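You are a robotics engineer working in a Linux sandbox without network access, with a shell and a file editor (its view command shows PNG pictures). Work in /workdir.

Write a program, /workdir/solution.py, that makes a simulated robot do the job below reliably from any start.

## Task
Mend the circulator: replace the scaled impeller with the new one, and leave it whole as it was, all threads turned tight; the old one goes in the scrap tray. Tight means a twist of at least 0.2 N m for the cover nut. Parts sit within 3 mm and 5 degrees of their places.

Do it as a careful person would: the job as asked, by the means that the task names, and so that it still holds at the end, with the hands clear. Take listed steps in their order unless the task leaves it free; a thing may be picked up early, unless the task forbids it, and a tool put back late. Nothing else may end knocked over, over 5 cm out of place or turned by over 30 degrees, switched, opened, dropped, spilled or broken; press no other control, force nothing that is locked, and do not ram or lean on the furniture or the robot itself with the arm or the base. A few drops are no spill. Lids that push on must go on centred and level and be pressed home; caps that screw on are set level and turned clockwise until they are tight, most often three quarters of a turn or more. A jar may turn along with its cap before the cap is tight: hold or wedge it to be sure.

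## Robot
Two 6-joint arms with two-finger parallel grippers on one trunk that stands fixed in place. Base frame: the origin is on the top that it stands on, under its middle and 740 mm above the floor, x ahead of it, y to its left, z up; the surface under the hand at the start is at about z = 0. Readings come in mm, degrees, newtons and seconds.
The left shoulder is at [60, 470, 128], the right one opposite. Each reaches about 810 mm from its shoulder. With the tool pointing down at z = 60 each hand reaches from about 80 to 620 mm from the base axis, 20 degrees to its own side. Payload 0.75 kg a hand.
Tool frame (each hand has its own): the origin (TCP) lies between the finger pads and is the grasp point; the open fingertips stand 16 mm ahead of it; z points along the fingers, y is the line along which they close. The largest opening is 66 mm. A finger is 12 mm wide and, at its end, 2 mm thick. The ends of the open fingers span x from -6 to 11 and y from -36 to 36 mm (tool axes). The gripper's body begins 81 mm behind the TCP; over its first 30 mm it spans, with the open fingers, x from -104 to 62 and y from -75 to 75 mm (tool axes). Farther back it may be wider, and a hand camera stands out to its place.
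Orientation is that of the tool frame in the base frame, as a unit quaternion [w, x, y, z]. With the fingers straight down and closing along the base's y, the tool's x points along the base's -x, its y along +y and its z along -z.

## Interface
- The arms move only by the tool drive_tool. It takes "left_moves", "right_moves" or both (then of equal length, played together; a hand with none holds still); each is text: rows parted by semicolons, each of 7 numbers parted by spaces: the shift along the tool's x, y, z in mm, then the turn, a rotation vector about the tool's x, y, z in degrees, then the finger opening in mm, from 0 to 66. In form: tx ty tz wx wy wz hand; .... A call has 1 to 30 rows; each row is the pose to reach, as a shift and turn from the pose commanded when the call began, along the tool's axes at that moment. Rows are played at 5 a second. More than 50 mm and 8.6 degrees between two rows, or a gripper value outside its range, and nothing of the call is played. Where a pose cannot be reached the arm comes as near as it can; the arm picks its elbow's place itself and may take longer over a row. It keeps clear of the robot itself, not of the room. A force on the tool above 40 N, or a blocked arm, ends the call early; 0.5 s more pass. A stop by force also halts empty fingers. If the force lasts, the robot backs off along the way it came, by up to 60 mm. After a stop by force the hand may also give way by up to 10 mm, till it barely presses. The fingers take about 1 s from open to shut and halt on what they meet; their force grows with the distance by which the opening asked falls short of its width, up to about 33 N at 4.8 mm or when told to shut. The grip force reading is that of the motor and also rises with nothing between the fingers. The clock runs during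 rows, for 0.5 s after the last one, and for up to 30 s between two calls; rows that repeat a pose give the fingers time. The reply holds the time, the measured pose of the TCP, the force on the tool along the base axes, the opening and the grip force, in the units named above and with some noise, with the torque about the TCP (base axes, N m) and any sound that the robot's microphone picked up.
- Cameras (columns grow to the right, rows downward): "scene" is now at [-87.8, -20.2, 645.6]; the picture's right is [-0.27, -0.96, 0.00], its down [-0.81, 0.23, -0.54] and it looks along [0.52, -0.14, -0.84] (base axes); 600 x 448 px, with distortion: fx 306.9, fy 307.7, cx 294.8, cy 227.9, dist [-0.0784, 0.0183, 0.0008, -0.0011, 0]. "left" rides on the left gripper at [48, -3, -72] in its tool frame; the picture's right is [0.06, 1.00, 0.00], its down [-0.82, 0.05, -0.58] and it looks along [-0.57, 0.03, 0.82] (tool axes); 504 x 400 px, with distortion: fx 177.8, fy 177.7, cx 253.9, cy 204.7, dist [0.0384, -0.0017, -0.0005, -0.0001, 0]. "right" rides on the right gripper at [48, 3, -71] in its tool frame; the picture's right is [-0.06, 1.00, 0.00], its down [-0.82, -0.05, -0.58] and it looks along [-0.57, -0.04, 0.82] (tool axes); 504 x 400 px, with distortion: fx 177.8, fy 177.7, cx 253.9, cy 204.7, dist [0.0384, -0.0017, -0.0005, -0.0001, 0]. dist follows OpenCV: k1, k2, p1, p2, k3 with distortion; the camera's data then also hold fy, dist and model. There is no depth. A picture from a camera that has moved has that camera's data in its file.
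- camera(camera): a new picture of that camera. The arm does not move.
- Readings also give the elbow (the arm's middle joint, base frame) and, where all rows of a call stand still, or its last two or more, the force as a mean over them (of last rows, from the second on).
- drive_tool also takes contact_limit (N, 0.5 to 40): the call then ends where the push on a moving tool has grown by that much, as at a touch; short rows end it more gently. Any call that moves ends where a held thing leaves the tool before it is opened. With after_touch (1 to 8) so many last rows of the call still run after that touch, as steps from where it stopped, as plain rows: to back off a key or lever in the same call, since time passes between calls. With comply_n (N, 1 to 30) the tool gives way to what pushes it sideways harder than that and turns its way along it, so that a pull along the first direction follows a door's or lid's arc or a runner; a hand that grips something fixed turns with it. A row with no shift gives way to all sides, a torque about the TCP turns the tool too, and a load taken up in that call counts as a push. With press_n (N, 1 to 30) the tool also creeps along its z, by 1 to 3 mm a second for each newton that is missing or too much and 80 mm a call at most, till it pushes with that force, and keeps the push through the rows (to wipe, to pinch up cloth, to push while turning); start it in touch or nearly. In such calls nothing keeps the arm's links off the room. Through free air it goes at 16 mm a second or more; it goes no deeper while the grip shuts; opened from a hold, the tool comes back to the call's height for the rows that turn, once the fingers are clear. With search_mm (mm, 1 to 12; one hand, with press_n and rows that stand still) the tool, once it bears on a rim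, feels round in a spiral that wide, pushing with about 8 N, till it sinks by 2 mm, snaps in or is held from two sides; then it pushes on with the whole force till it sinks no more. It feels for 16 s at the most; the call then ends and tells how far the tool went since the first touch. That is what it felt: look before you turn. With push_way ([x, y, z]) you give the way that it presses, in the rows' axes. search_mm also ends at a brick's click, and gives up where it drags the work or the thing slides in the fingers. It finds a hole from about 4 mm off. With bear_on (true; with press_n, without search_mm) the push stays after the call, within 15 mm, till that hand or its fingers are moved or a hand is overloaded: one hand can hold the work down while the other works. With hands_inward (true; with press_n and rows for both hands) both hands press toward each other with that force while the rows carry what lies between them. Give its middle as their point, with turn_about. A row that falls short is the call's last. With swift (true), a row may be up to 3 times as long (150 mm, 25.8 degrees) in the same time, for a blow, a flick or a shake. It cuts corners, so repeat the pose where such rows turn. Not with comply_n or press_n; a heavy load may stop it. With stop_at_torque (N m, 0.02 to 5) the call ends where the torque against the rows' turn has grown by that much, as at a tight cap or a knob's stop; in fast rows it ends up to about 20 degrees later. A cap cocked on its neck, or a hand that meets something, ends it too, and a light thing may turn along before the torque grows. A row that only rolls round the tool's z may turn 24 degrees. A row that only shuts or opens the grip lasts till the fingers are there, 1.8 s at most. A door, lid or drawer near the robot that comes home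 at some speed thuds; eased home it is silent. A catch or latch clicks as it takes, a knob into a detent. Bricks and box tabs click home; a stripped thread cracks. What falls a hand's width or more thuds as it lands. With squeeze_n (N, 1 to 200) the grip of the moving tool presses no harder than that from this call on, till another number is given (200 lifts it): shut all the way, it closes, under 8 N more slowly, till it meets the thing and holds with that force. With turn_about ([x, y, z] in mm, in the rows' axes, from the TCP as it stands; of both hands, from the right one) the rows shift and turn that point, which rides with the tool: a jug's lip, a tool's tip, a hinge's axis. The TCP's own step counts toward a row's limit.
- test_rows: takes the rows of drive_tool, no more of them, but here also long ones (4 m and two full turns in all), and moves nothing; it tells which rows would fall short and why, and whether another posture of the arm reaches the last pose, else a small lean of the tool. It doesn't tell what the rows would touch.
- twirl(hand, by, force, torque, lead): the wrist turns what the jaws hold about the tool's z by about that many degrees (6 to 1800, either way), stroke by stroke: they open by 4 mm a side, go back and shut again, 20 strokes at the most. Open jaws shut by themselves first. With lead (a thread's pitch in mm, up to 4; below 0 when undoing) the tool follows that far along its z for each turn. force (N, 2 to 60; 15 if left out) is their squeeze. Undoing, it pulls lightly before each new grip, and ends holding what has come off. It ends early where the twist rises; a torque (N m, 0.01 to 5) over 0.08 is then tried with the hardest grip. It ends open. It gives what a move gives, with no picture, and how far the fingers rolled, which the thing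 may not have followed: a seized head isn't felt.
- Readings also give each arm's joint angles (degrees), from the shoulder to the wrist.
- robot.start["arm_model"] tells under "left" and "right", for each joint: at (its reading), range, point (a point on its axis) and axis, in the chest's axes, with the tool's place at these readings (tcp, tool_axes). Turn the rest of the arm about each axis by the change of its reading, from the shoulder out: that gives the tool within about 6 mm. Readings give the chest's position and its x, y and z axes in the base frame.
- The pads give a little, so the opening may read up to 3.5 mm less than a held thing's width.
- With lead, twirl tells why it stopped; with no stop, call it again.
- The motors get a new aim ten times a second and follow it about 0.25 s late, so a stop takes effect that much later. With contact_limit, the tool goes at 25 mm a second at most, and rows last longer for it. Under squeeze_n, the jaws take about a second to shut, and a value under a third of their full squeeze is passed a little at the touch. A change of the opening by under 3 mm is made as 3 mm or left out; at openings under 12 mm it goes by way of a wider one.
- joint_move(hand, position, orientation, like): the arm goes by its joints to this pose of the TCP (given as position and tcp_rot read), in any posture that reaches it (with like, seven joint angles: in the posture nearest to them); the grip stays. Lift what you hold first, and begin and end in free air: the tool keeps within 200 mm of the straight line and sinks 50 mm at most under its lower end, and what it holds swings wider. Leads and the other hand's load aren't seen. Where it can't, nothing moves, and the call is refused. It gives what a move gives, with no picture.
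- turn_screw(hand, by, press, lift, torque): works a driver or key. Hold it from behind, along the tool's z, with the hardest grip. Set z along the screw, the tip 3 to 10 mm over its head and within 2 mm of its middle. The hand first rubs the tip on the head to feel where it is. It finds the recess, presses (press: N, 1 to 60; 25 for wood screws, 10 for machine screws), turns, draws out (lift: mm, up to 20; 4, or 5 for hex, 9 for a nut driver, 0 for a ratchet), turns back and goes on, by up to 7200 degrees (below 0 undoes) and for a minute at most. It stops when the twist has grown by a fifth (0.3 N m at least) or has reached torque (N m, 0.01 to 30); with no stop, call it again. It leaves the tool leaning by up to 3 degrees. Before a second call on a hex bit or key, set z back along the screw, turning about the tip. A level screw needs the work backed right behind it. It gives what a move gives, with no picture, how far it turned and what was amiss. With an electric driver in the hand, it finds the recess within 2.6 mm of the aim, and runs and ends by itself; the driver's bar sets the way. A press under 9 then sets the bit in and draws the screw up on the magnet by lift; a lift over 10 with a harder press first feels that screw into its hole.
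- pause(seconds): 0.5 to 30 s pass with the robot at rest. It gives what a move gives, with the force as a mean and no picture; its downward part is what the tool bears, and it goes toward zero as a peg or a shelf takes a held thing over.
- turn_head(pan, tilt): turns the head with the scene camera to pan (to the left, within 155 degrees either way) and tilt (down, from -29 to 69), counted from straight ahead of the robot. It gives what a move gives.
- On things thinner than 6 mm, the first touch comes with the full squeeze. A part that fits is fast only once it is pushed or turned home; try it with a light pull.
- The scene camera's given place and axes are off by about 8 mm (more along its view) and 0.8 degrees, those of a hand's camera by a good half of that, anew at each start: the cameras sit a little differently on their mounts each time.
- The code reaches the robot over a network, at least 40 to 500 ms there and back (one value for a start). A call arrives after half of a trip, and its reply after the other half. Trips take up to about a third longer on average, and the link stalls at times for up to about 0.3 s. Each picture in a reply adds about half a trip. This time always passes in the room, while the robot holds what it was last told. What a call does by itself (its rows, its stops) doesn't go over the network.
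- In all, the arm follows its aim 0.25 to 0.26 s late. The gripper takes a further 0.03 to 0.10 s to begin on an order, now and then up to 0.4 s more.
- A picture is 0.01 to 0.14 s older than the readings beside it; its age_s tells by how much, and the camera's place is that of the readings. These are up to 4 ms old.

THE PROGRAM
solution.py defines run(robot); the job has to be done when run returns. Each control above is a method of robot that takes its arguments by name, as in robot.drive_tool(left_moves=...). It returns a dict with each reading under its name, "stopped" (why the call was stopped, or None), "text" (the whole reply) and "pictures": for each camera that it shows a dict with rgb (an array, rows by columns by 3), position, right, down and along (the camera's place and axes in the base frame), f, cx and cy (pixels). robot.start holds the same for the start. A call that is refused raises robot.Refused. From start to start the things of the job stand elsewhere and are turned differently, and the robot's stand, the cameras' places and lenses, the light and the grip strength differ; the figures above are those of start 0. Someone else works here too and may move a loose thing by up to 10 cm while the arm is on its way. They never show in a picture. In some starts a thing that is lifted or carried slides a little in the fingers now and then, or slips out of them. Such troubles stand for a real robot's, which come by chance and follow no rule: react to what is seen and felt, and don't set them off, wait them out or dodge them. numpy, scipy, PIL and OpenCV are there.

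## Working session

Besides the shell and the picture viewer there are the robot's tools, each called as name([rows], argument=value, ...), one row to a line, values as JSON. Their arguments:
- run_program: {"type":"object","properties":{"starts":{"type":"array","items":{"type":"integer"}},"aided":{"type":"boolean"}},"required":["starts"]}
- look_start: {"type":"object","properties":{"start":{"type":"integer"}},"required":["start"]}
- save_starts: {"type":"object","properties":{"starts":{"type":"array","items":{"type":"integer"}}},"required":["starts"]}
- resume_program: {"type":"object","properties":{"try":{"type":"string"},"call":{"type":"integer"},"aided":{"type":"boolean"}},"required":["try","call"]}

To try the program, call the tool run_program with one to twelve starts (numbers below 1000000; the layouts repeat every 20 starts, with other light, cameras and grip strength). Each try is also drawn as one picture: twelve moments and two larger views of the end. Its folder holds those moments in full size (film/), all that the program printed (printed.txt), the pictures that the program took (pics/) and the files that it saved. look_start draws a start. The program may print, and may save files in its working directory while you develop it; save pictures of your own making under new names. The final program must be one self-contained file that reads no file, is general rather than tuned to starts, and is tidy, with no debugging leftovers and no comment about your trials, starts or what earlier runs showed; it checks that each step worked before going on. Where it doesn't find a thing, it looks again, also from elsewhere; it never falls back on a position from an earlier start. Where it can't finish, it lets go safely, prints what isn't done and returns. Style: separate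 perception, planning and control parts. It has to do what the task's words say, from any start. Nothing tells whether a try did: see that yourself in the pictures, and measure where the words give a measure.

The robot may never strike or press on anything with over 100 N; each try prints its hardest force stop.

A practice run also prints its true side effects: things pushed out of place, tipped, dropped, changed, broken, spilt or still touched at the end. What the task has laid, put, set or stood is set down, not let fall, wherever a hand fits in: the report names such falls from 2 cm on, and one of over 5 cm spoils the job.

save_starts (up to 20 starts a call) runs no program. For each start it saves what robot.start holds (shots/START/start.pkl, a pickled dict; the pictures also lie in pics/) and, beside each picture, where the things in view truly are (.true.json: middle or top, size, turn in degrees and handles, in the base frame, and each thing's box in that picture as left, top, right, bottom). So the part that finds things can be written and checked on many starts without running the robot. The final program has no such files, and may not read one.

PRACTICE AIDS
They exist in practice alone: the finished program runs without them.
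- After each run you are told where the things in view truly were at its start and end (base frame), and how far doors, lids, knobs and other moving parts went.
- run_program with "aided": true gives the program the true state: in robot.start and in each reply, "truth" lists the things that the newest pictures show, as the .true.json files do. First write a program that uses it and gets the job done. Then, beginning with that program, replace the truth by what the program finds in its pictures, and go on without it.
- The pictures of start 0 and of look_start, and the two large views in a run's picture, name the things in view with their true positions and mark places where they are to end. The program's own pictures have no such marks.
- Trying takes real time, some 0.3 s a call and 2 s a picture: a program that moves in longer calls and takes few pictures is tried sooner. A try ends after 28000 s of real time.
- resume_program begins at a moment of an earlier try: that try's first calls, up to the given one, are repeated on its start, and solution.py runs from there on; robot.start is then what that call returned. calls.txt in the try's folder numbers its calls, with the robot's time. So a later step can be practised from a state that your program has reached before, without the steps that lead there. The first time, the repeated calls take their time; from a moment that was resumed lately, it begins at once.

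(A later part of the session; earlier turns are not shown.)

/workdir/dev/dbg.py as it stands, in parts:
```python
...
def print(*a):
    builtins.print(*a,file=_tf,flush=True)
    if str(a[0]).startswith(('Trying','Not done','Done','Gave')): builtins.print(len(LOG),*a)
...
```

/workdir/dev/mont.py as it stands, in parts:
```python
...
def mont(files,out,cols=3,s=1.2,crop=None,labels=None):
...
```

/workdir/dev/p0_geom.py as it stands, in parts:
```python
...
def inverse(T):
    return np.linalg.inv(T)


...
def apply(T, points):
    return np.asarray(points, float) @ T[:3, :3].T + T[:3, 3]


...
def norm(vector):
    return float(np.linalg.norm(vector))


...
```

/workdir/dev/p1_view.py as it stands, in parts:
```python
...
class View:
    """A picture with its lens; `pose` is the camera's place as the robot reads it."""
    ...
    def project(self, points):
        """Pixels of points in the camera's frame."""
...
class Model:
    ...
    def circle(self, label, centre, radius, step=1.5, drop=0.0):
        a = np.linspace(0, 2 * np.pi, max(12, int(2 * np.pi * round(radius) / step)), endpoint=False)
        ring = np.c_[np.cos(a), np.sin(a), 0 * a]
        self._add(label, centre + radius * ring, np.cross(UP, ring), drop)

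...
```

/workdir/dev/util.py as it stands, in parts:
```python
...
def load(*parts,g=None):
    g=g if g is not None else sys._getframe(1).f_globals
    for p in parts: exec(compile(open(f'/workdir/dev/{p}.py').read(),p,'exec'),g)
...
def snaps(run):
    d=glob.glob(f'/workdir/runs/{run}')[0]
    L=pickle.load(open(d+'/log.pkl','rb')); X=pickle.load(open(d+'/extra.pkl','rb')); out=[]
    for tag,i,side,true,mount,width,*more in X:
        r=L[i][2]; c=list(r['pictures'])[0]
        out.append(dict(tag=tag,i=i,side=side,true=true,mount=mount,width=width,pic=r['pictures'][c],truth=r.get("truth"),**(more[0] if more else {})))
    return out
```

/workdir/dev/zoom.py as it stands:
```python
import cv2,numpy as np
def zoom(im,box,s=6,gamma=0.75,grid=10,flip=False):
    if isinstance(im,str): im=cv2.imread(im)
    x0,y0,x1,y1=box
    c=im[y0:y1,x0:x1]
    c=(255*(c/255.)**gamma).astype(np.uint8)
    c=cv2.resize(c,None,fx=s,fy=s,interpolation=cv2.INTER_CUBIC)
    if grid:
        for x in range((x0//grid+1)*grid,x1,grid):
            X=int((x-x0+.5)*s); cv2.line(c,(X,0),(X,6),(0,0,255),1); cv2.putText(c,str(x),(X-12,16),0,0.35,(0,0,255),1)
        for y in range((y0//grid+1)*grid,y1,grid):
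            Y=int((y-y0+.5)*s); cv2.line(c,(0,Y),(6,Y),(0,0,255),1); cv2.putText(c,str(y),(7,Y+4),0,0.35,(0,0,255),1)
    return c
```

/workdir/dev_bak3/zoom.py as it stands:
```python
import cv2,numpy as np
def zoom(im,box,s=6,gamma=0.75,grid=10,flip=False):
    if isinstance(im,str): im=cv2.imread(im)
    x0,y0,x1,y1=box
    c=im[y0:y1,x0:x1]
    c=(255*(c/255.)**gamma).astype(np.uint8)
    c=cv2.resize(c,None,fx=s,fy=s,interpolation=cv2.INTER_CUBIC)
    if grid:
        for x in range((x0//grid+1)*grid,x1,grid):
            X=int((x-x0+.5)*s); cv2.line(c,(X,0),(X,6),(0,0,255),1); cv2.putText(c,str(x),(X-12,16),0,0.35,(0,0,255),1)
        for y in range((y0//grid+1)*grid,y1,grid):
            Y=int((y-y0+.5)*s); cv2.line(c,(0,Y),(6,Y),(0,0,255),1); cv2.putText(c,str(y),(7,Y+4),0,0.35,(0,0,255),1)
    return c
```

run_program(starts=[3,4,7,14,15,16,17,18,19,122,333,1047], aided=true)

```text
start 3: the program ran to its end; ended at 879 s after 526 calls; force stops 0; side effects: none; picture: runs/012_start3/film.png
truly, at the start (base frame, mm): new impeller middle [272.0, 188.0, 13.0], turned -5.0 degrees; pump cover middle [220.0, 50.0, 124.0], turned -90.0 degrees; cover nut middle [220.0, 106.0, 122.0], turned -90.0 degrees; cover nut middle [220.0, -6.0, 122.0], turned -90.0 degrees; scaled impeller middle [220.0, 50.0, 105.0], turned -90.0 degrees; scrap tray top [165.0, -194.0, 4.0], turned 148.0 degrees; leaflet middle [454.0, 248.0, 133.0], turned -82.0 degrees; scrap tray middle [165.0, -194.0, 15.0], turned 148.0 degrees
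truly, at the end (base frame, mm): new impeller middle [220.0, 50.0, 105.0], turned -29.0 degrees; pump cover middle [220.0, 50.0, 124.0], turned -90.0 degrees; cover nut middle [220.0, 106.0, 122.0], turned -104.0 degrees; cover nut middle [220.0, -6.0, 122.0], turned -40.0 degrees; scaled impeller middle [166.0, -195.0, 17.0], turned -22.0 degrees; scrap tray top [165.0, -194.0, 4.0], turned 148.0 degrees; leaflet middle [454.0, 248.0, 133.0], turned -82.0 degrees; scrap tray middle [165.0, -194.0, 15.0], turned 148.0 degrees
527 Done: the new impeller is in, the nuts are tight and the old impeller is in the scrap tray.

start 4: the program ran to its end; ended at 1095 s after 698 calls; force stops 0; side effects: none; picture: runs/012_start4/film.png
truly, at the start (base frame, mm): new impeller middle [116.0, -159.0, 13.0], turned -154.0 degrees; pump cover middle [270.0, 100.0, 124.0], turned -90.0 degrees; cover nut middle [270.0, 156.0, 122.0], turned -90.0 degrees; cover nut middle [270.0, 44.0, 122.0], turned -90.0 degrees; scaled impeller middle [270.0, 100.0, 105.0], turned -90.0 degrees; scrap tray top [338.0, -56.0, 4.0], turned -88.0 degrees; scrap tray middle [338.0, -56.0, 15.0], turned -88.0 degrees; leaflet middle [559.0, 289.0, 133.0], turned -90.0 degrees
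truly, at the end (base frame, mm): new impeller middle [270.0, 100.0, 105.0], turned -161.0 degrees; pump cover middle [270.0, 99.0, 124.0], turned -90.0 degrees; cover nut middle [270.0, 156.0, 122.0], turned -54.0 degrees; cover nut middle [270.0, 44.0, 122.0], turned -3.0 degrees; scaled impeller middle [338.0, -65.0, 17.0], turned -95.0 degrees; scrap tray top [338.0, -55.0, 4.0], turned -88.0 degrees; leaflet middle [559.0, 289.0, 133.0], turned -90.0 degrees
560 Trying again: the cover nut does not sit in its place.
699 Done: the new impeller is in, the nuts are tight and the old impeller is in the scrap tray.

start 7: the program ran to its end; ended at 905 s after 600 calls; force stops 0; side effects: none; picture: runs/012_start7/film.png
truly, at the start (base frame, mm): new impeller middle [166.0, -135.0, 13.0], turned 27.0 degrees; pump cover middle [120.0, 0.0, 124.0], turned -90.0 degrees; cover nut middle [120.0, 56.0, 122.0], turned -90.0 degrees; cover nut middle [120.0, -56.0, 122.0], turned -90.0 degrees; scaled impeller middle [120.0, 0.0, 105.0], turned -90.0 degrees; scrap tray top [58.0, -270.0, 4.0], turned 99.0 degrees; leaflet middle [335.0, 264.0, 133.0], turned -81.0 degrees; scrap tray middle [58.0, -270.0, 15.0], turned 99.0 degrees
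truly, at the end (base frame, mm): new impeller middle [120.0, 0.0, 105.0], turned 115.0 degrees; pump cover middle [119.0, -1.0, 124.0], turned -90.0 degrees; cover nut middle [120.0, 56.0, 122.0], turned -107.0 degrees; cover nut middle [120.0, -56.0, 122.0], turned -41.0 degrees; scaled impeller middle [59.0, -270.0, 17.0], turned -94.0 degrees; scrap tray top [58.0, -270.0, 4.0], turned 99.0 degrees; leaflet middle [335.0, 264.0, 133.0], turned -81.0 degrees; scrap tray middle [58.0, -270.0, 15.0], turned 99.0 degrees
601 Done: the new impeller is in, the nuts are tight and the old impeller is in the scrap tray.

start 14: the program ran to its end; ended at 850 s after 515 calls; force stops 0; side effects: none; picture: runs/012_start14/film.png
truly, at the start (base frame, mm): new impeller middle [300.0, 163.0, 13.0], turned -19.0 degrees; pump cover middle [170.0, 100.0, 124.0], turned -90.0 degrees; cover nut middle [170.0, 156.0, 122.0], turned -90.0 degrees; cover nut middle [170.0, 44.0, 122.0], turned -90.0 degrees; scaled impeller middle [170.0, 100.0, 105.0], turned -90.0 degrees; scrap tray top [270.0, -150.0, 4.0], turned -90.0 degrees; leaflet middle [490.0, 218.0, 133.0], turned -92.0 degrees
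truly, at the end (base frame, mm): new impeller middle [170.0, 100.0, 105.0], turned -98.0 degrees; pump cover middle [170.0, 101.0, 124.0], turned -90.0 degrees; cover nut middle [170.0, 156.0, 122.0], turned -41.0 degrees; cover nut middle [170.0, 44.0, 122.0], turned -139.0 degrees; scaled impeller middle [272.0, -150.0, 17.0], turned -172.0 degrees; scrap tray top [271.0, -149.0, 4.0], turned -90.0 degrees; leaflet middle [490.0, 218.0, 133.0], turned -92.0 degrees; scrap tray middle [271.0, -149.0, 15.0], turned -90.0 degrees
516 Done: the new impeller is in, the nuts are tight and the old impeller is in the scrap tray.

start 15: the program ran to its end; ended at 805 s after 482 calls; force stops 2, the hardest at 58 N; side effects: none; picture: runs/012_start15/film.png
truly, at the start (base frame, mm): new impeller middle [128.0, 89.0, 13.0], turned 15.0 degrees; pump cover middle [270.0, 100.0, 124.0], turned -90.0 degrees; cover nut middle [270.0, 156.0, 122.0], turned -90.0 degrees; cover nut middle [270.0, 44.0, 122.0], turned -90.0 degrees; scaled impeller middle [270.0, 100.0, 105.0], turned -90.0 degrees; scrap tray top [267.0, -149.0, 4.0], turned -18.0 degrees; leaflet middle [500.0, 227.0, 133.0], turned -99.0 degrees; scrap tray middle [267.0, -149.0, 15.0], turned -18.0 degrees
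truly, at the end (base frame, mm): new impeller middle [270.0, 100.0, 105.0], turned -117.0 degrees; pump cover middle [270.0, 99.0, 124.0], turned -89.0 degrees; cover nut middle [270.0, 156.0, 122.0], turned -63.0 degrees; cover nut middle [71.0, 38.0, 8.0], turned -128.0 degrees; scaled impeller middle [267.0, -148.0, 17.0], turned 20.0 degrees; scrap tray top [267.0, -149.0, 4.0], turned -18.0 degrees; leaflet middle [500.0, 227.0, 133.0], turned -99.0 degrees; scrap tray middle [267.0, -149.0, 15.0], turned -18.0 degrees
416 Trying again: the cover nut is not seen standing under the fingers.
426 Trying again: the left hand did not arrive.
436 Trying again: the left hand did not arrive.
442 Trying again: the left hand did not arrive.
454 Trying again: the left arm was stopped: stopped in row 9 (left hand): the force on the tool passed its limit at 46 N (the readings are from after the stop); the commanded pose is now the measured one.
462 Trying again: the left arm was stopped: stopped in row 9 (left hand): the force on the tool passed its limit at 58 N (the readings are from after the stop); the commanded pose is now the measured one.
470 Trying again: the left hand did not arrive.
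479 Trying again: the left hand did not arrive.
479 Gave up: the cover nut did not get to the pump.
483 Not done: bringing the cover nut to the pump.

start 16: the program ran to its end; ended at 736 s after 475 calls; force stops 0; side effects: none; picture: runs/012_start16/film.png
truly, at the start (base frame, mm): new impeller middle [139.0, -230.0, 13.0], turned -55.0 degrees; pump cover middle [170.0, -100.0, 124.0], turned -90.0 degrees; cover nut middle [170.0, -44.0, 122.0], turned -90.0 degrees; cover nut middle [170.0, -156.0, 122.0], turned -90.0 degrees; scaled impeller middle [170.0, -100.0, 105.0], turned -90.0 degrees; scrap tray top [270.0, -350.0, 4.0], turned -90.0 degrees; scrap tray middle [270.0, -350.0, 15.0], turned -90.0 degrees
truly, at the end (base frame, mm): new impeller middle [170.0, -100.0, 105.0], turned 22.0 degrees; pump cover middle [170.0, -100.0, 124.0], turned -90.0 degrees; cover nut middle [170.0, -44.0, 122.0], turned 170.0 degrees; cover nut middle [170.0, -156.0, 122.0], turned -179.0 degrees; scaled impeller middle [268.0, -346.0, 17.0], turned -87.0 degrees; scrap tray top [270.0, -350.0, 4.0], turned -90.0 degrees; scrap tray middle [270.0, -350.0, 15.0], turned -90.0 degrees
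476 Done: the new impeller is in, the nuts are tight and the old impeller is in the scrap tray.

start 17: the program ran to its end; ended at 804 s after 519 calls; force stops 0; side effects: none; picture: runs/012_start17/film.png
truly, at the start (base frame, mm): new impeller middle [203.0, -74.0, 13.0], turned 142.0 degrees; pump cover middle [320.0, 50.0, 124.0], turned -90.0 degrees; cover nut middle [320.0, 106.0, 122.0], turned -90.0 degrees; cover nut middle [320.0, -6.0, 122.0], turned -90.0 degrees; scaled impeller middle [320.0, 50.0, 105.0], turned -90.0 degrees; scrap tray top [371.0, -131.0, 4.0], turned 169.0 degrees; scrap tray middle [371.0, -131.0, 15.0], turned 169.0 degrees
truly, at the end (base frame, mm): new impeller middle [320.0, 50.0, 105.0], turned 150.0 degrees; pump cover middle [321.0, 50.0, 124.0], turned -90.0 degrees; cover nut middle [320.0, 106.0, 122.0], turned -53.0 degrees; cover nut middle [320.0, -6.0, 122.0], turned -103.0 degrees; scaled impeller middle [371.0, -133.0, 17.0], turned 11.0 degrees; scrap tray top [371.0, -131.0, 4.0], turned 169.0 degrees; leaflet middle [605.0, 355.0, 133.0], turned -77.0 degrees
520 Done: the new impeller is in, the nuts are tight and the old impeller is in the scrap tray.

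start 18: the program ran to its end; ended at 930 s after 474 calls; force stops 0; side effects: none; picture: runs/012_start18/film.png
truly, at the start (base frame, mm): new impeller middle [79.0, -279.0, 13.0], turned -104.0 degrees; pump cover middle [220.0, -100.0, 124.0], turned -90.0 degrees; cover nut middle [220.0, -44.0, 122.0], turned -90.0 degrees; cover nut middle [220.0, -156.0, 122.0], turned -90.0 degrees; scaled impeller middle [220.0, -100.0, 105.0], turned -90.0 degrees; scrap tray top [320.0, -350.0, 4.0], turned -90.0 degrees; scrap tray middle [320.0, -350.0, 15.0], turned -90.0 degrees
truly, at the end (base frame, mm): new impeller middle [220.0, -100.0, 105.0], turned -103.0 degrees; pump cover middle [220.0, -99.0, 124.0], turned -90.0 degrees; cover nut middle [220.0, -44.0, 122.0], turned 178.0 degrees; cover nut middle [220.0, -156.0, 122.0], turned -176.0 degrees; scaled impeller middle [320.0, -348.0, 17.0], turned -91.0 degrees; scrap tray top [320.0, -350.0, 4.0], turned -90.0 degrees; scrap tray middle [320.0, -350.0, 15.0], turned -90.0 degrees
475 Done: the new impeller is in, the nuts are tight and the old impeller is in the scrap tray.

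start 19: the program ran to its end; ended at 990 s after 507 calls; force stops 0; side effects: none; picture: runs/012_start19/film.png
truly, at the start (base frame, mm): new impeller middle [140.0, 68.0, 13.0], turned 162.0 degrees; pump cover middle [270.0, 100.0, 124.0], turned -90.0 degrees; cover nut middle [270.0, 156.0, 122.0], turned -90.0 degrees; cover nut middle [270.0, 44.0, 122.0], turned -90.0 degrees; scaled impeller middle [270.0, 100.0, 105.0], turned -90.0 degrees; scrap tray top [224.0, -167.0, 4.0], turned -71.0 degrees; leaflet middle [472.0, 220.0, 133.0], turned -87.0 degrees; scrap tray middle [224.0, -167.0, 15.0], turned -71.0 degrees
truly, at the end (base frame, mm): new impeller middle [270.0, 100.0, 105.0], turned -70.0 degrees; pump cover middle [270.0, 99.0, 124.0], turned -90.0 degrees; cover nut middle [270.0, 156.0, 122.0], turned -54.0 degrees; cover nut middle [270.0, 44.0, 122.0], turned -52.0 degrees; scaled impeller middle [224.0, -165.0, 17.0], turned -77.0 degrees; scrap tray top [224.0, -166.0, 4.0], turned -71.0 degrees; leaflet middle [472.0, 220.0, 133.0], turned -87.0 degrees; scrap tray middle [224.0, -166.0, 15.0], turned -71.0 degrees
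508 Done: the new impeller is in, the nuts are tight and the old impeller is in the scrap tray.

start 122: the program ran to its end; ended at 824 s after 536 calls; force stops 0; side effects: none; picture: runs/012_start122/film.png
truly, at the start (base frame, mm): new impeller middle [246.0, -48.0, 13.0], turned -39.0 degrees; pump cover middle [120.0, -50.0, 124.0], turned -90.0 degrees; cover nut middle [120.0, 6.0, 122.0], turned -90.0 degrees; cover nut middle [120.0, -106.0, 122.0], turned -90.0 degrees; scaled impeller middle [120.0, -50.0, 105.0], turned -90.0 degrees; scrap tray top [220.0, -300.0, 4.0], turned -90.0 degrees; leaflet middle [380.0, 229.0, 133.0], turned -98.0 degrees; scrap tray middle [220.0, -300.0, 15.0], turned -90.0 degrees
truly, at the end (base frame, mm): new impeller middle [120.0, -50.0, 105.0], turned -22.0 degrees; pump cover middle [120.0, -50.0, 124.0], turned -90.0 degrees; cover nut middle [120.0, 6.0, 122.0], turned -130.0 degrees; cover nut middle [120.0, -106.0, 122.0], turned -50.0 degrees; scaled impeller middle [221.0, -300.0, 17.0], turned -90.0 degrees; scrap tray top [220.0, -300.0, 4.0], turned -90.0 degrees; scrap tray middle [220.0, -300.0, 15.0], turned -90.0 degrees; leaflet middle [380.0, 229.0, 133.0], turned -98.0 degrees
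537 Done: the new impeller is in, the nuts are tight and the old impeller is in the scrap tray.

start 333: the program ran to its end; ended at 789 s after 500 calls; force stops 0; side effects: none; picture: runs/012_start333/film.png
truly, at the start (base frame, mm): new impeller middle [221.0, -217.0, 13.0], turned 2.0 degrees; pump cover middle [120.0, -100.0, 124.0], turned -90.0 degrees; cover nut middle [120.0, -44.0, 122.0], turned -90.0 degrees; cover nut middle [120.0, -156.0, 122.0], turned -90.0 degrees; scaled impeller middle [120.0, -100.0, 105.0], turned -90.0 degrees; scrap tray top [220.0, -350.0, 4.0], turned -90.0 degrees; scrap tray middle [220.0, -350.0, 15.0], turned -90.0 degrees
truly, at the end (base frame, mm): new impeller middle [120.0, -100.0, 105.0], turned 57.0 degrees; pump cover middle [120.0, -100.0, 124.0], turned -90.0 degrees; cover nut middle [120.0, -44.0, 122.0], turned -95.0 degrees; cover nut middle [120.0, -156.0, 122.0], turned 166.0 degrees; scaled impeller middle [221.0, -349.0, 17.0], turned -88.0 degrees; scrap tray top [221.0, -349.0, 4.0], turned -90.0 degrees; scrap tray middle [221.0, -349.0, 15.0], turned -90.0 degrees
501 Done: the new impeller is in, the nuts are tight and the old impeller is in the scrap tray.

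start 1047: the program ran to its end; ended at 465 s after 333 calls; force stops 1, the hardest at 46 N; side effects: mend cover is still touched; picture: runs/012_start1047/film.png
truly, at the start (base frame, mm): new impeller middle [166.0, -135.0, 13.0], turned 27.0 degrees; pump cover middle [120.0, 0.0, 124.0], turned -90.0 degrees; cover nut middle [120.0, 56.0, 122.0], turned -90.0 degrees; cover nut middle [120.0, -56.0, 122.0], turned -90.0 degrees; scaled impeller middle [120.0, 0.0, 105.0], turned -90.0 degrees; scrap tray top [58.0, -270.0, 4.0], turned 99.0 degrees; leaflet middle [335.0, 265.0, 133.0], turned -81.0 degrees; scrap tray middle [58.0, -270.0, 15.0], turned 99.0 degrees
truly, at the end (base frame, mm): new impeller middle [166.0, -135.0, 13.0], turned 27.0 degrees; pump cover middle [73.0, 26.0, 123.0], turned -145.0 degrees; cover nut middle [127.0, 154.0, 8.0], turned -84.0 degrees; cover nut middle [16.0, -128.0, 8.0], turned -176.0 degrees; scaled impeller middle [120.0, 0.0, 105.0], turned -90.0 degrees; scrap tray top [58.0, -270.0, 4.0], turned 99.0 degrees; leaflet middle [335.0, 265.0, 133.0], turned -81.0 degrees; scrap tray middle [58.0, -270.0, 15.0], turned 99.0 degrees
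206 Trying again: the cover slipped out of the fingers.
234 Trying again: the fingers met something over the scaled impeller.
246 Trying again: the fingers met something over the scaled impeller.
260 Trying again: the fingers met something over the scaled impeller.
275 Trying again: the fingers met something over the scaled impeller.
289 Trying again: the fingers met something over the scaled impeller.
302 Trying again: the fingers met something over the scaled impeller.
314 Trying again: the fingers met something over the scaled impeller.
327 Trying again: the fingers met something over the scaled impeller.
327 Gave up: the scaled impeller did not get to the tray.
334 Not done: bringing the scaled impeller to the tray.
334 Not done: bringing the new impeller to the pump.
334 Not done: bringing the cover to the pump.
334 Not done: bringing the cover nut to the pump.
334 Not done: bringing the cover nut to the pump.
```

```bash
cd /workdir; grep -n '' runs/012_start15/trace.txt | awk -F: '$1>0' | sed -n '/^[0-9]*:\[40[0-9]/,$p' | cut -d: -f2- | cut -c1-230 | head -75
```

```text
(no output)
```

```bash
cd /workdir; sed -n '/^\[1[89][0-9] /,/^\[24[0-9] /p' runs/012_start1047/trace.txt | cut -c1-230 | head -60
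```

```text
[187 t292] stage cover[123.  10. 106.] table
[187 t292]  take_from_pump left cover[123.  10. 106.]
   189    travel right [ 250. -442.] 330 0 -> None at [ 247.3 -440.7  329.1] 0 w42.1 F[-4.4, 1.4, -6.7]
   190   travel left [123.  10.] 172.0 -2.1 -> None at [125.   14.4 163.1] -2 w45.1 F[-2.0, 14.3, -3.8]
      fit_pump 191 0.88 n501 d[0.1 0.4 0. ] [ 0.3 -0.5 -0.2]
   197   slide [123.2  10.1 135. ]@-2 8 -> True at [122.8  10.  135.4] -2 w45.1 F[0.1, -1.8, 3.4]
   203   slide [122.8  10.2 163. ]@-2 6 10 -> True at [122.7   8.9 165.9] -2 w26.0 F[-0.6, 2.5, -6.6]
   204  spot . None 0.8 -> [  61. -255.    0.]@100 
   204  spot . cover nut[130. 164.   2.] 0.8 -> None 
   204  spot . cover nut[  24. -118.   -0.] 0.8 -> None 
   204  spot . new impeller[ 166. -123.    0.] 0.8 -> None 
[205 t320]  set_down left [ 55. 240.] 0 table
  ! 205 322.3 ['stopped in row 5 (left hand): the force on the tool passed its limit at 46 N (the readings are from after the stop); the commanded pose is now the measured one']
  TROUBLE 206   travel left [ 55. 240.] 53 -1.2 the cover slipped out of the fingers
Trying again: the cover slipped out of the fingers.
[206 t322] recover 
   210  slide [103.4  28.  224.2]@-3 10 10 -> True at [104.1  28.1 224. ] -3 w60.0 F[-1.7, 12.8, -5.7]
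[211 t330] stage cover[105.  27. 155.] table
[211 t330]  locate cover[105.  27. 155.]
   212   travel left [135.  27.] 200.0 -> None at [135.5  23.7 206.8] -0 w66.0 F[0.4, -1.7, 4.1]
   213   spot . cover[105.  27. 155.] 0.8 -> None 
[214 t332]   search cover[105.  27. 155.]
   214    travel left [250. 442.] 330 0 -> None at [251.  441.3 321. ] -0 w66.0 F[-5.4, -1.9, -6.9]
   216    spot . cover[105.  27. 155.] 0.8 1000 -> None 
   218    spot . cover[105.  27. 155.] 0.8 1000 -> None 
   220    spot . cover[105.  27. 155.] 0.8 1000 -> None 
   222    spot . cover[105.  27. 155.] 0.8 1000 -> None 
   224    spot . cover[105.  27. 155.] 0.8 1000 -> [4. 9. 0.]@70 
[226 t348] stage scaled impeller[123.  10.  92.] tray
[226 t348]  take_from_pump right scaled impeller[123.  10.  92.]
   227   travel right [123.  10.] 148.0 -2.5 -> None at [122.7   8.3 145.4] -2 w33.1 F[-1.1, -12.0, -2.8]
      fit_pump 228 0.72 n364 d[ 1.4 -0.2 -1. ] [ 0.2 -0.2  0.4]
   233   slide [123.2  10.1 122. ]@-2 8 -> False at [124.8  10.8 130.4] -3 w33.1 F[0.2, 0.1, 1.5]
  TROUBLE 234  take_from_pump right scaled impeller[123.  10.  92.] the fingers met something over the scaled impeller
Trying again: the fingers met something over the scaled impeller.
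[234 t359] recover 
   238  slide [124.5  10.4 170.5]@-3 10 10 -> True at [124.4  10.4 170.9] -3 w49.1 F[-0.4, 0.5, -4.6]
[239 t365] stage scaled impeller[123.  10.  92.] tray
[239 t365]  take_from_pump right scaled impeller[123.  10.  92.]
   240   travel right [123.  10.] 148.0 -2.5 -> None at [123.9  11.2 149.3] -3 w33.1 F[0.7, 0.4, 3.7]
      fit_pump 241 0.74 n383 d[ 0.3 -0.1 -0.4] [-0.1  0.   0. ]
   245   slide [123.2  10.1 122. ]@-2 8 -> False at [124.1   9.7 130.4] -3 w32.8 F[1.8, 7.9, 6.5]
  TROUBLE 246  take_from_pump right scaled impeller[123.  10.  92.] the fingers met something over the scaled impeller
Trying again: the fingers met something over the scaled impeller.
[246 t371] recover 
```

View /workdir/runs/012_start1047/film.png

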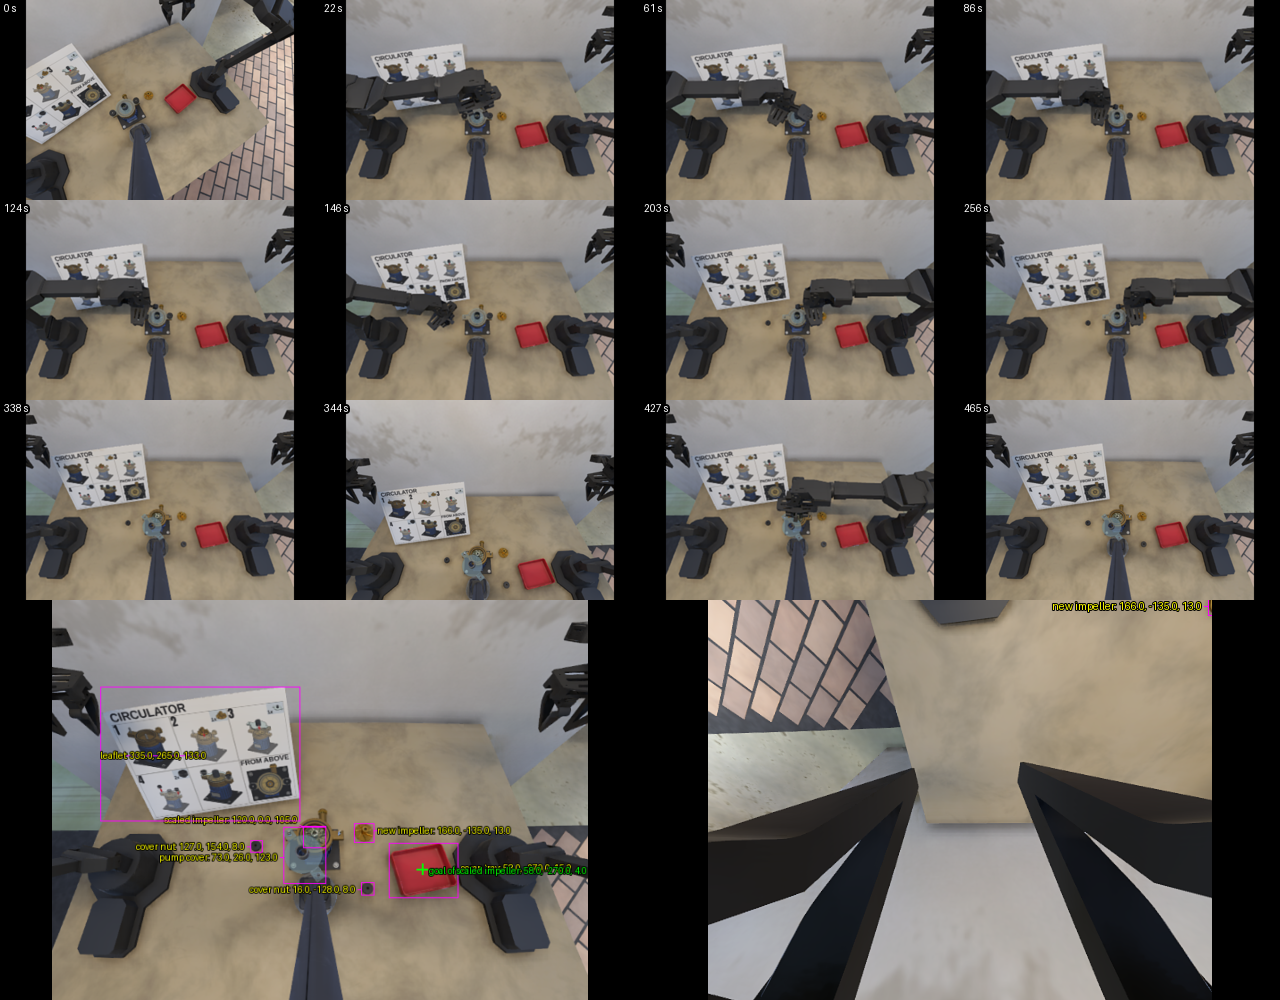

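```bash
cd /workdir; cat > dev/lg.py <<'E'
import sys,pickle,numpy as np
np.set_printoptions(precision=1,suppress=True,linewidth=220)
run,a,b=sys.argv[1],int(sys.argv[2]),int(sys.argv[3]); name=sys.argv[4] if len(sys.argv)>4 else None; nrows=int(sys.argv[5]) if len(sys.argv)>5 else 0
L=pickle.load(open(f'/workdir/runs/{run}/log.pkl','rb'))
for i in range(a,min(b+1,len(L))):
    n,k,r=L[i]; side=next((x.split('_')[0] for x in k if x.endswith('_moves')),None)
    t=r.get('truth') or []; t=t['things'] if isinstance(t,dict) else t
    tt=[{q:(np.round(v,1).tolist() if isinstance(v,(list,float)) else v) for q,v in x.items() if q not in('name','size','box','boxes')} for x in t if name and x['name']==name]
    if side:
        rows=k[side+'_moves'].split(';')
        print(i,r['time'],side,len(rows),'rows',r[side+'_position'],'w',r[side+'_width'],'F',r[side+'_wrist_force'],'J',np.array(r[side+'_joint angles']),tt)
        for x in rows[:nrows]: print('      ',x)
    else: print(i,n,k,tt)
    odd=[l for l in r['text'].split('\n') if l.strip() and not l.startswith(('left_','right_','chest','head','time','left joints','right joints','picture','camera'))] if n!='camera' else []
    if odd: print('    !',odd)
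E
python3 dev/lg.py 012_start1047 202 207 'pump cover' 7 | cut -c1-420
```

```text
202 318.7 left 2 rows [122.2, 11.0, 154.6] w 26.0 F [-3.0, 13.0, -4.4] J [81.1 23.3  0.  71.8  2.8 87.5 78.9] [{'centre': [120.0, 1.0, 146.0], 'yaw': -90.0, 'tilt': 0, 'foot_top_z': [128.0, 164.0]}]
       -0.58 -0.07 6.03 -1.83 0.31 0.40 0.00
        -0.58 -0.07 6.03 -1.83 0.31 0.40 0.00
203 319.9 left 3 rows [122.4, 9.0, 163.9] w 26.0 F [-0.6, 2.5, -6.6] J [81.1 23.3  0.  70.   2.7 89.  79.1] [{'centre': [120.0, -1.0, 136.0], 'yaw': -90.0, 'tilt': 1, 'foot_top_z': [117.0, 155.0]}]
       0.10 0.15 -9.30 0.81 -0.30 -0.22 0.00
        0.19 0.30 -18.59 1.62 -0.60 -0.45 0.00
        0.19 0.30 -18.59 1.62 -0.60 -0.45 0.00
204 camera {'camera': 'scene'} [{'centre': [120.0, -1.0, 136.0], 'yaw': -90.0, 'tilt': 1, 'foot_top_z': [117.0, 155.0]}]
205 322.3 left 19 rows [103.5, 29.8, 181.8] w 0.0 F [-2.2, 11.7, -3.5] J [83.3 15.   0.  79.   2.3 83.7 80.1] [{'centre': [75.0, 24.0, 123.0], 'yaw': -142.0, 'tilt': 8, 'foot_top_z': [96.0, 150.0]}]
       3.19 13.17 7.41 -2.97 -0.57 0.18 0.00
        9.01 31.23 7.36 -2.97 -0.57 0.13 0.00
        14.84 49.29 7.31 -2.97 -0.57 0.08 0.00
        20.66 67.34 7.26 -2.97 -0.57 0.02 0.00
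        26.48 85.40 7.21 -2.97 -0.57 -0.03 0.00
        32.30 103.46 7.16 -2.97 -0.58 -0.08 0.00
        38.13 121.51 7.11 -2.97 -0.58 -0.13 0.00
    ! ['stops so far: 1, the hardest at 46 N', 'stopped in row 5 (left hand): the force on the tool passed its limit at 46 N (the readings are from after the stop); the commanded pose is now the measured one']
206 324.5 left 1 rows [103.3, 28.3, 182.2] w 44.0 F [0.0, -6.2, 3.1] J [83.3 15.   0.  78.9  2.4 83.4 80.1] [{'centre': [75.0, 24.0, 123.0], 'yaw': -142.0, 'tilt': 8, 'foot_top_z': [96.0, 150.0]}]
       -0.00 0.00 0.00 0.00 0.00 -0.00 44.00
    ! ['stops so far: 1, the hardest at 46 N']
207 326.3 left 1 rows [103.1, 28.1, 182.2] w 60.0 F [0.3, -0.7, 0.2] J [83.3 15.   0.  78.9  2.5 83.3 80.1] [{'centre': [75.0, 24.0, 123.0], 'yaw': -142.0, 'tilt': 8, 'foot_top_z': [96.0, 150.0]}]
       -0.00 -0.00 0.00 0.00 0.00 -0.00 60.00
    ! ['stops so far: 1, the hardest at 46 N']
```

```bash
cd /workdir; tail -70 runs/012_start15/trace.txt | cut -c1-200 | head -48; python3 dev/lg.py 012_start15 424 427 | cut -c1-300
```

```text
      fit_pump 410 0.88 n263 d[-0.1  0.2  0. ] [-0.   0.1 -0.1]
      fit_standing 410 0.74 n96 d[0.1 0.2 0.7] [ 0.1 -0.   0. ]
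      fit_standing 410 0.75 n97 d[ 0.  -0.1 -4.6] [ 0.1 -0.  -0. ]
[411 t697] stage cover nut[157.  -6.   0.] pump
[411 t697]  take_from_table left cover nut[157.  -6.   0.]
   412   travel left [177.  -6.] 200.0 -> None at [180.7  -5.4 198.6] 1 w42.3 F[-3.6, 14.5, -5.6]
   413   spot . cover nut[157.  -6.   0.] 0.7 -> [232. -30.   0.]@-180 
   414   travel left [232. -30.] 53 -86.0 -> None at [235.1 -32.   57.4] -85 w42.3 F[-1.3, 1.2, 2.5]
      fit_standing 415 0.09 n12 d[5.3 6.2 0.5] [ 0.  0. -0.]
  TROUBLE 416  take_from_table left cover nut[157.  -6.   0.] the cover nut is not seen standing under the fingers
Trying again: the cover nut is not seen standing under the fingers.
[416 t706] recover 
   421  slide [235.7 -31.5  97. ]@-85 10 10 -> True at [236.3 -31.6  98.9] -85 w58.3 F[-4.9, 12.6, -1.0]
[422 t714] stage cover nut[232. -30.   0.] pump
[422 t714]  take_from_table left cover nut[232. -30.   0.]
   423   travel left [246. -14.] 200.0 -> None at [246.9 -15.6 194.2] 1 w42.3 F[-3.1, 8.0, -5.4]
   424   spot . cover nut[232. -30.   0.] 0.7 -> [232.  54.   0.]@-180 
  TROUBLE 426   travel left [232.  54.] 53 2.5 the left hand did not arrive
Trying again: the left hand did not arrive.
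[426 t722] recover 
   433  slide [213.6  29.  118. ]@-0 10 10 -> True at [215.8  28.6 120. ] -0 w56.8 F[4.4, -11.9, 1.1]
[434 t733] stage cover nut[232.  54.   0.] pump
[434 t733]  take_from_table left cover nut[232.  54.   0.]
  TROUBLE 436   travel left [252.  54.] 200.0 the left hand did not arrive
Trying again: the left hand did not arrive.
[436 t736] recover 
   437  slide [269.8  65.9 204.9]@2 10 10 -> True at [255.4  56.2 210.4] -0 w58.9 F[-0.3, 1.1, -4.5]
[438 t739] stage cover nut[232.  54.   0.] pump
[438 t739]  take_from_table left cover nut[232.  54.   0.]
   439   travel left [252.  54.] 200.0 -> None at [255.1  53.4 202.5] -0 w42.9 F[6.7, -12.8, 3.9]
   440   spot . cover nut[232.  54.   0.] 0.7 -> [226. 156.   0.]@-180 
  TROUBLE 442   travel left [226. 156.] 53 -2.1 the left hand did not arrive
Trying again: the left hand did not arrive.
[442 t744] recover 
   449  slide [212.5 145.3 110.5]@-5 10 10 -> True at [212.9 145.3 111.2] -5 w58.6 F[-0.7, 3.0, -3.4]
[450 t755] stage cover nut[226. 156.   0.] pump
[450 t755]  take_from_table left cover nut[226. 156.   0.]
   451   travel left [246. 156.] 200.0 -> None at [257.7 163.5 184.5] 3 w42.6 F[-4.1, 4.9, -3.1]
   452   spot . cover nut[226. 156.   0.] 0.7 -> [226.  60.   0.]@-180 
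  ! 453 761.1 ['stopped in row 9 (left hand): the force on the tool passed its limit at 46 N (the readings are from after the stop); the commanded pose is now the measured one']
  TROUBLE 454   travel left [226.  60.] 53 2.1 the left arm was stopped: stopped in row 9 (left hand): the force on the tool passed its limit at 46 N (the readings are from after the stop); the comman
Trying again: the left arm was stopped: stopped in row 9 (left hand): the force on the tool passed its limit at 46 N (the readings are from after the stop); the commanded pose is now the measured one.
[454 t761] recover 
   457  slide [247.   74.  171.4]@5 10 10 -> True at [247.2  74.  172.1] 5 w58.6 F[-2.5, 5.7, -3.3]
[458 t767] stage cover nut[226.  60.   0.] pump
[458 t767]  take_from_table left cover nut[226.  60.   0.]
   459   travel left [246.  60.] 200.0 -> None at [248.6  61.2 199. ] 0 w42.6 F[-4.6, 11.3, -4.4]
   460   spot . cover nut[226.  60.   0.] 0.7 -> [229. 156.   0.]@-180 
424 camera {'camera': 'left'} []
425 721.7 left 8 rows [216.8, 34.2, 78.2] w 40.9 F [-6.0, -10.3, 21.9] J [69.2 23.1  0.  86.9  2.5 67.6 72.1] []
426 723.1 left 1 rows [213.9, 28.2, 77.8] w 54.2 F [-5.3, -17.2, 19.1] J [69.7 23.3  0.  86.8  2.8 66.3 71. ] []
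427 724.8 left 4 rows [210.3, 35.7, 77.3] w 56.0 F [-3.7, -15.6, 0.7] J [69.7 22.3  0.  88.5  3.1 66.4 70.5] []
```

```bash
cd /workdir/dev; cat > v4.py <<'E'
from util import *
load('p0_geom','p1_view','p2_models','p3_find','p4_plan')
S={s['i']:s for s in snaps('012_start15')}
ims=[]
for i,c in ((413,(232,-30)),(424,(232,54))):
    s=S[i]; v=View(s['pic']); cam=s['true']@inverse(s['mount'])
    im=zoom(v.rgb[:,:,::-1],(0,0,504,400),s=2,gamma=0.75,grid=0)
    for p,col in (((*c,14),(0,0,255)),((71,38,14),(0,255,0)),((157,-6,14),(255,0,0))):
        q=v.project(apply(inverse(cam),p))*2; cv2.circle(im,tuple(int(x) for x in q),20,col,1)
    ims.append(im)
mont(ims,'/workdir/tmp/a.png',2,1)
E
python3 v4.py
cat > slides.py <<'E'
import sys,pickle,glob,numpy as np
np.set_printoptions(precision=1,suppress=True,linewidth=200)
for d in sorted(sum((glob.glob(f'/workdir/runs/{a}_*') for a in sys.argv[1:]),[])):
    L=pickle.load(open(d+'/log.pkl','rb')); prev=None; out=[]; pos={}
    for i,(n,k,r) in enumerate(L):
        side=next((x.split('_')[0] for x in k if x.endswith('_moves')),None)
        if not side: continue
        t=r.get('truth') or []; t=t['things'] if isinstance(t,dict) else t
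        p=np.array(r[side+'_position']); w=r[side+'_width']
        shut=k[side+'_moves'].split(';')[-1].split()[-1]=='0.00'
        near=[x for x in t if 'centre' in x and x['name'] not in('scrap tray','leaflet') and np.linalg.norm(np.array(x['centre'][:2])-p[:2])<35 and -70<x['centre'][2]-p[2]<0]
        want={'cover nut':24.5,'pump cover':26,'new impeller':15,'scaled impeller':15}
        near=[x for x in near if abs(want[x['name']]-w)<3]
        if shut and near:
            x=min(near,key=lambda x:np.linalg.norm(np.array(x['centre'])-p)); rel=np.array(x['centre'])-p
            if prev is not None and prev[0]==x['name'] and (abs(rel[2]-prev[1][2])>4 or abs(x.get('tilt',0)-prev[2])>4): out.append(f"{i} {x['name']} {prev[1]}->{rel} tilt {prev[2]}->{x.get('tilt')} at {p}")
            prev=(x['name'],rel,x.get('tilt',0))
        else:
            if shut and prev is not None and w<8: out.append(f'{i} {prev[0]} EMPTY at {p}')
            prev=None
    print(d.split('/')[-1],*out,sep='\n    ')
E
python3 slides.py 010 011 012 | cut -c1-160 | head -70
```

```text
010_start0
    417 cover nut EMPTY at [289.2 164.7 136.2]
010_start10
011_start1
    381 cover nut [ -3.9   1.7 -15.8]->[ -5.5   0.5 -19.8] tilt 1->3 at [272.5 155.5 168.8]
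011_start11
011_start12
011_start13
011_start2
011_start3
011_start4
    213 cover nut [  2.5  -0.7 -13.5]->[  0.1   0.1 -13.5] tilt 11->1 at [294.9 536.9 269.5]
    254 cover nut [  1.1   2.5 -13.6]->[  2.1  -1.  -14.5] tilt 4->15 at [192.9 461.  183.5]
    256 cover nut [  2.1  -1.  -14.5]->[11.9 -1.3 -8.5] tilt 15->49 at [227.1 396.3 416.5]
    258 cover nut [11.9 -1.3 -8.5]->[  7.6  -6.7 -13.7] tilt 49->37 at [200.4 461.7 478.7]
    261 cover nut [  7.8  -3.3 -12.2]->[  2.    1.2 -14.5] tilt 37->2 at [250.  368.8 416.5]
    296 cover nut [  0.6   0.4 -13.9]->[ 0.  -0.7 -8.7] tilt 1->0 at [345.  354.7  16.7]
    297 cover nut [ 0.  -0.7 -8.7]->[-1.   0.1 -8.5] tilt 0->8 at [342.  352.9  17.5]
011_start5
011_start6
011_start7
    353 pump cover [ -1.7 -10.  -10.6]->[ -7.4  -5.7 -11.2] tilt 1->8 at [152.4  95.7 148.2]
011_start8
011_start9
012_start1047
    203 pump cover [ -2.2 -10.   -8.6]->[ -2.4 -10.  -27.9] tilt 0->1 at [122.4   9.  163.9]
    205 pump cover EMPTY at [103.5  29.8 181.8]
012_start122
012_start14
012_start15
012_start16
012_start17
012_start18
012_start19
012_start3
012_start333
012_start4
012_start7
    235 pump cover [-3.  -9.8 -9. ]->[ -1.6 -10.  -21.2] tilt 0->3 at [129.6 228.   47.2]
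    295 new impeller [ -5.9  10.  -14.4]->[ -5.9  11.5 -20.6] tilt 0->3 at [131.9 -15.5 153.6]
```

View /workdir/tmp/a.png

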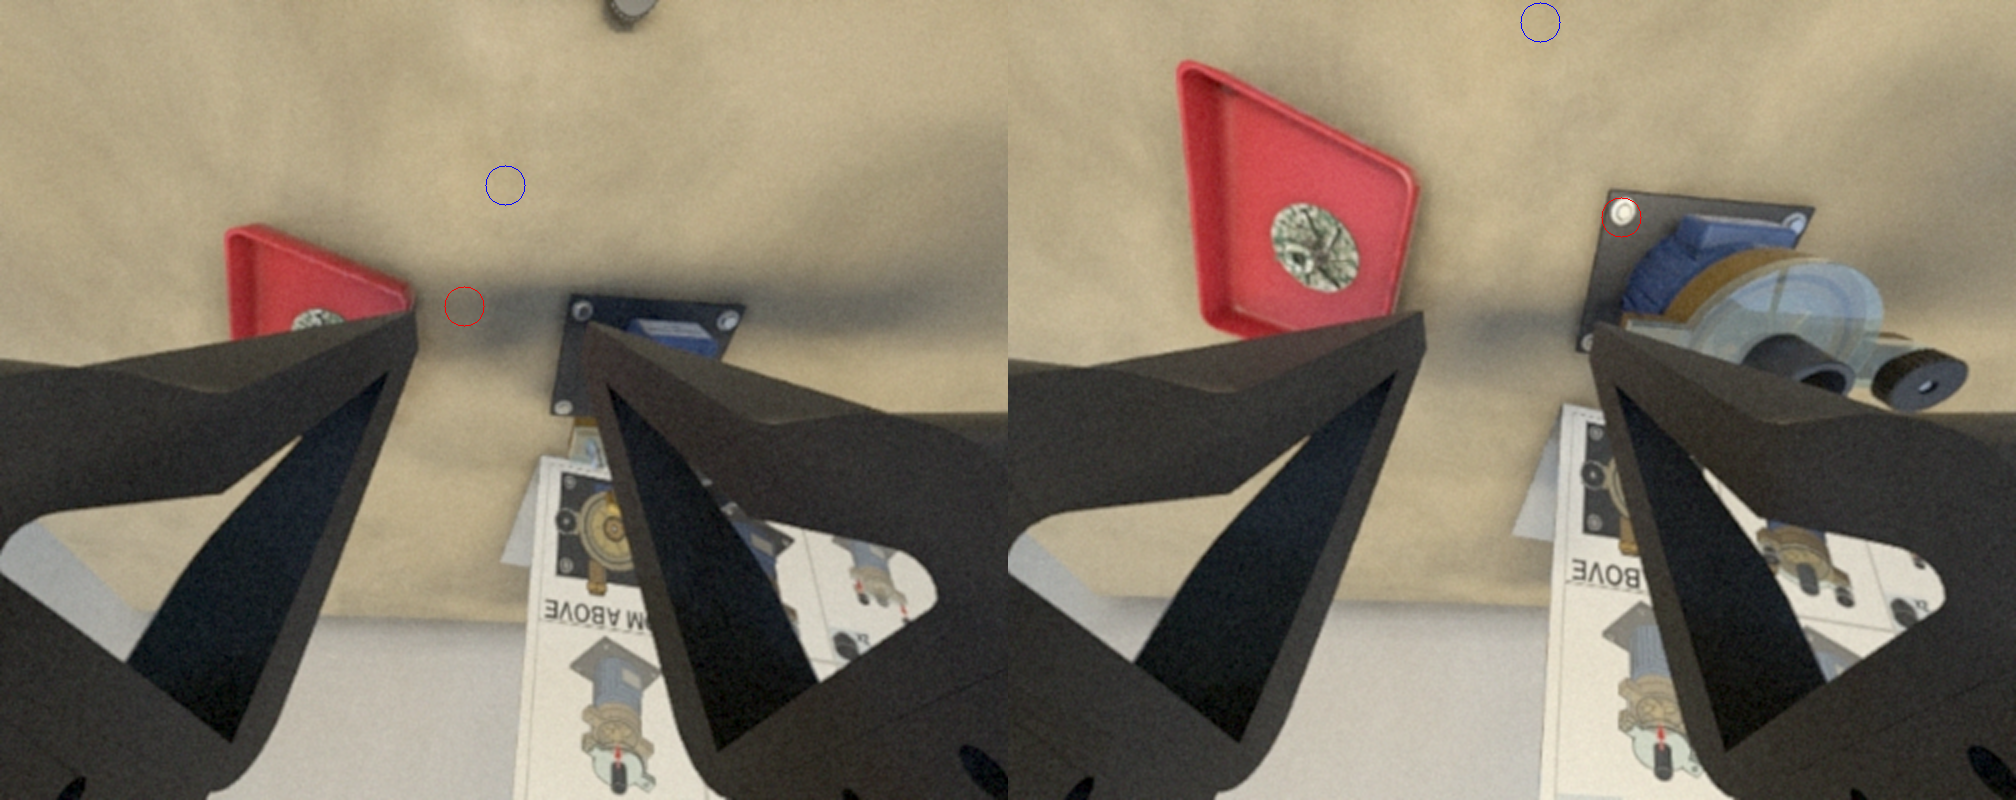

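```bash
cd /workdir; grep -n -B14 -A3 'does not sit' runs/012_start4/trace.txt | cut -c1-200 | head -24; echo; grep -h -A4 'check_seated' runs/01[12]_*/trace.txt | grep 'fit_standing' | awk '{print}' | sed 's/.*fit_standing//' | awk 'NR%2==1' | python3 -c "
import sys,re,numpy as np
R=[[float(x) for x in re.findall(r'-?\d+\.?\d*',l)] for l in sys.stdin]
R=np.array([r for r in R if len(r)==9]); print(len(R)); 
for q in (0,2,10,50,90,98,100): print(q,np.round(np.percentile(R[:,1:],q,axis=0),2))"
```

```text
221-twist 0.13 0.3 79.8 [268.66  42.36 138.73] [-54.0, -44.0]
222-twist 0.13 0.29 77.6 [268.56  41.96 138.73] [-54.0, -44.0]
223-twist 0.13 0.28 75.3 [268.46  41.96 138.73] [-54.0, -44.0]
224-twist 0.13 0.24 72.6 [268.46  42.16 139.03] [-54.0, -45.0]
225-twist 0.13 0.12 70.0 [268.16  41.96 139.03] [-54.0, -45.0]
226-twist 0.13 0.19 67.2 [267.76  41.46 138.63] [-54.0, -45.0]
227-twist 0.13 0.19 65.1 [267.56  41.16 138.63] [-54.0, -45.0]
228-twist 0.13 0.24 62.5 [267.46  41.16 138.63] [-54.0, -45.0]
229-twist 0.13 0.26 59.9 [267.56  41.46 138.63] [-54.0, -46.0]
230-   558  slide [267.6  41.  160. ]@60 10 10 -> True at [268.1  40.5 161.3] 60 w42.1 F[2.7, -4.6, -2.7]
231-[559 t842]  check_seated left cover nut[269.  43. 114.]
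232-      fit_pump 559 0.93 n282 d[ 0.1  0.1 -0.3] [0.2 0.4 0. ]
233-      fit_standing 559 0.79 n103 d[-0.4 -0.3  1.6] [-0.   0.2 -0. ]
234-      fit_standing 559 0.80 n105 d[-0.6 -0.7 -3.4] [-0.1  0.1  0. ]
235:  TROUBLE 560  check_seated left cover nut[269.  43. 114.] the cover nut does not sit in its place
236:Trying again: the cover nut does not sit in its place.
237-[560 t842] recover 
238-   564  slide [267.5  40.3 202.4]@60 10 10 -> True at [268.1  39.5 203. ] 60 w58.0 F[-6.0, 12.7, -5.4]
239-[565 t848] stage cover nut[268.  43. 117.] pump

84
0 [ 0.67 87.   -0.9  -0.8  -1.   -0.3  -0.3  -1.2 ]
2 [ 0.67 88.   -0.8  -0.7  -0.73 -0.3  -0.3  -0.33]
10 [ 0.73 95.3  -0.6  -0.37 -0.4  -0.1  -0.1  -0.1 ]
50 [8.100e-01 1.115e+02 1.000e-01 1.000e-01 2.000e-01 0.000e+00 1.000e-01
 0.000e+00]
90 [ 8.90e-01  2.81e+02  5.00e-01  5.00e-01  1.10e+00  1.00e-01  2.00e-01
 -0.00e+00]
98 [9.0000e-01 2.9734e+02 7.0000e-01 6.7000e-01 1.5300e+00 1.3000e-01
 4.3000e-01 1.7000e-01]
100 [  0.91 303.     0.8    1.3    2.     0.4    0.5    0.6 ]
```

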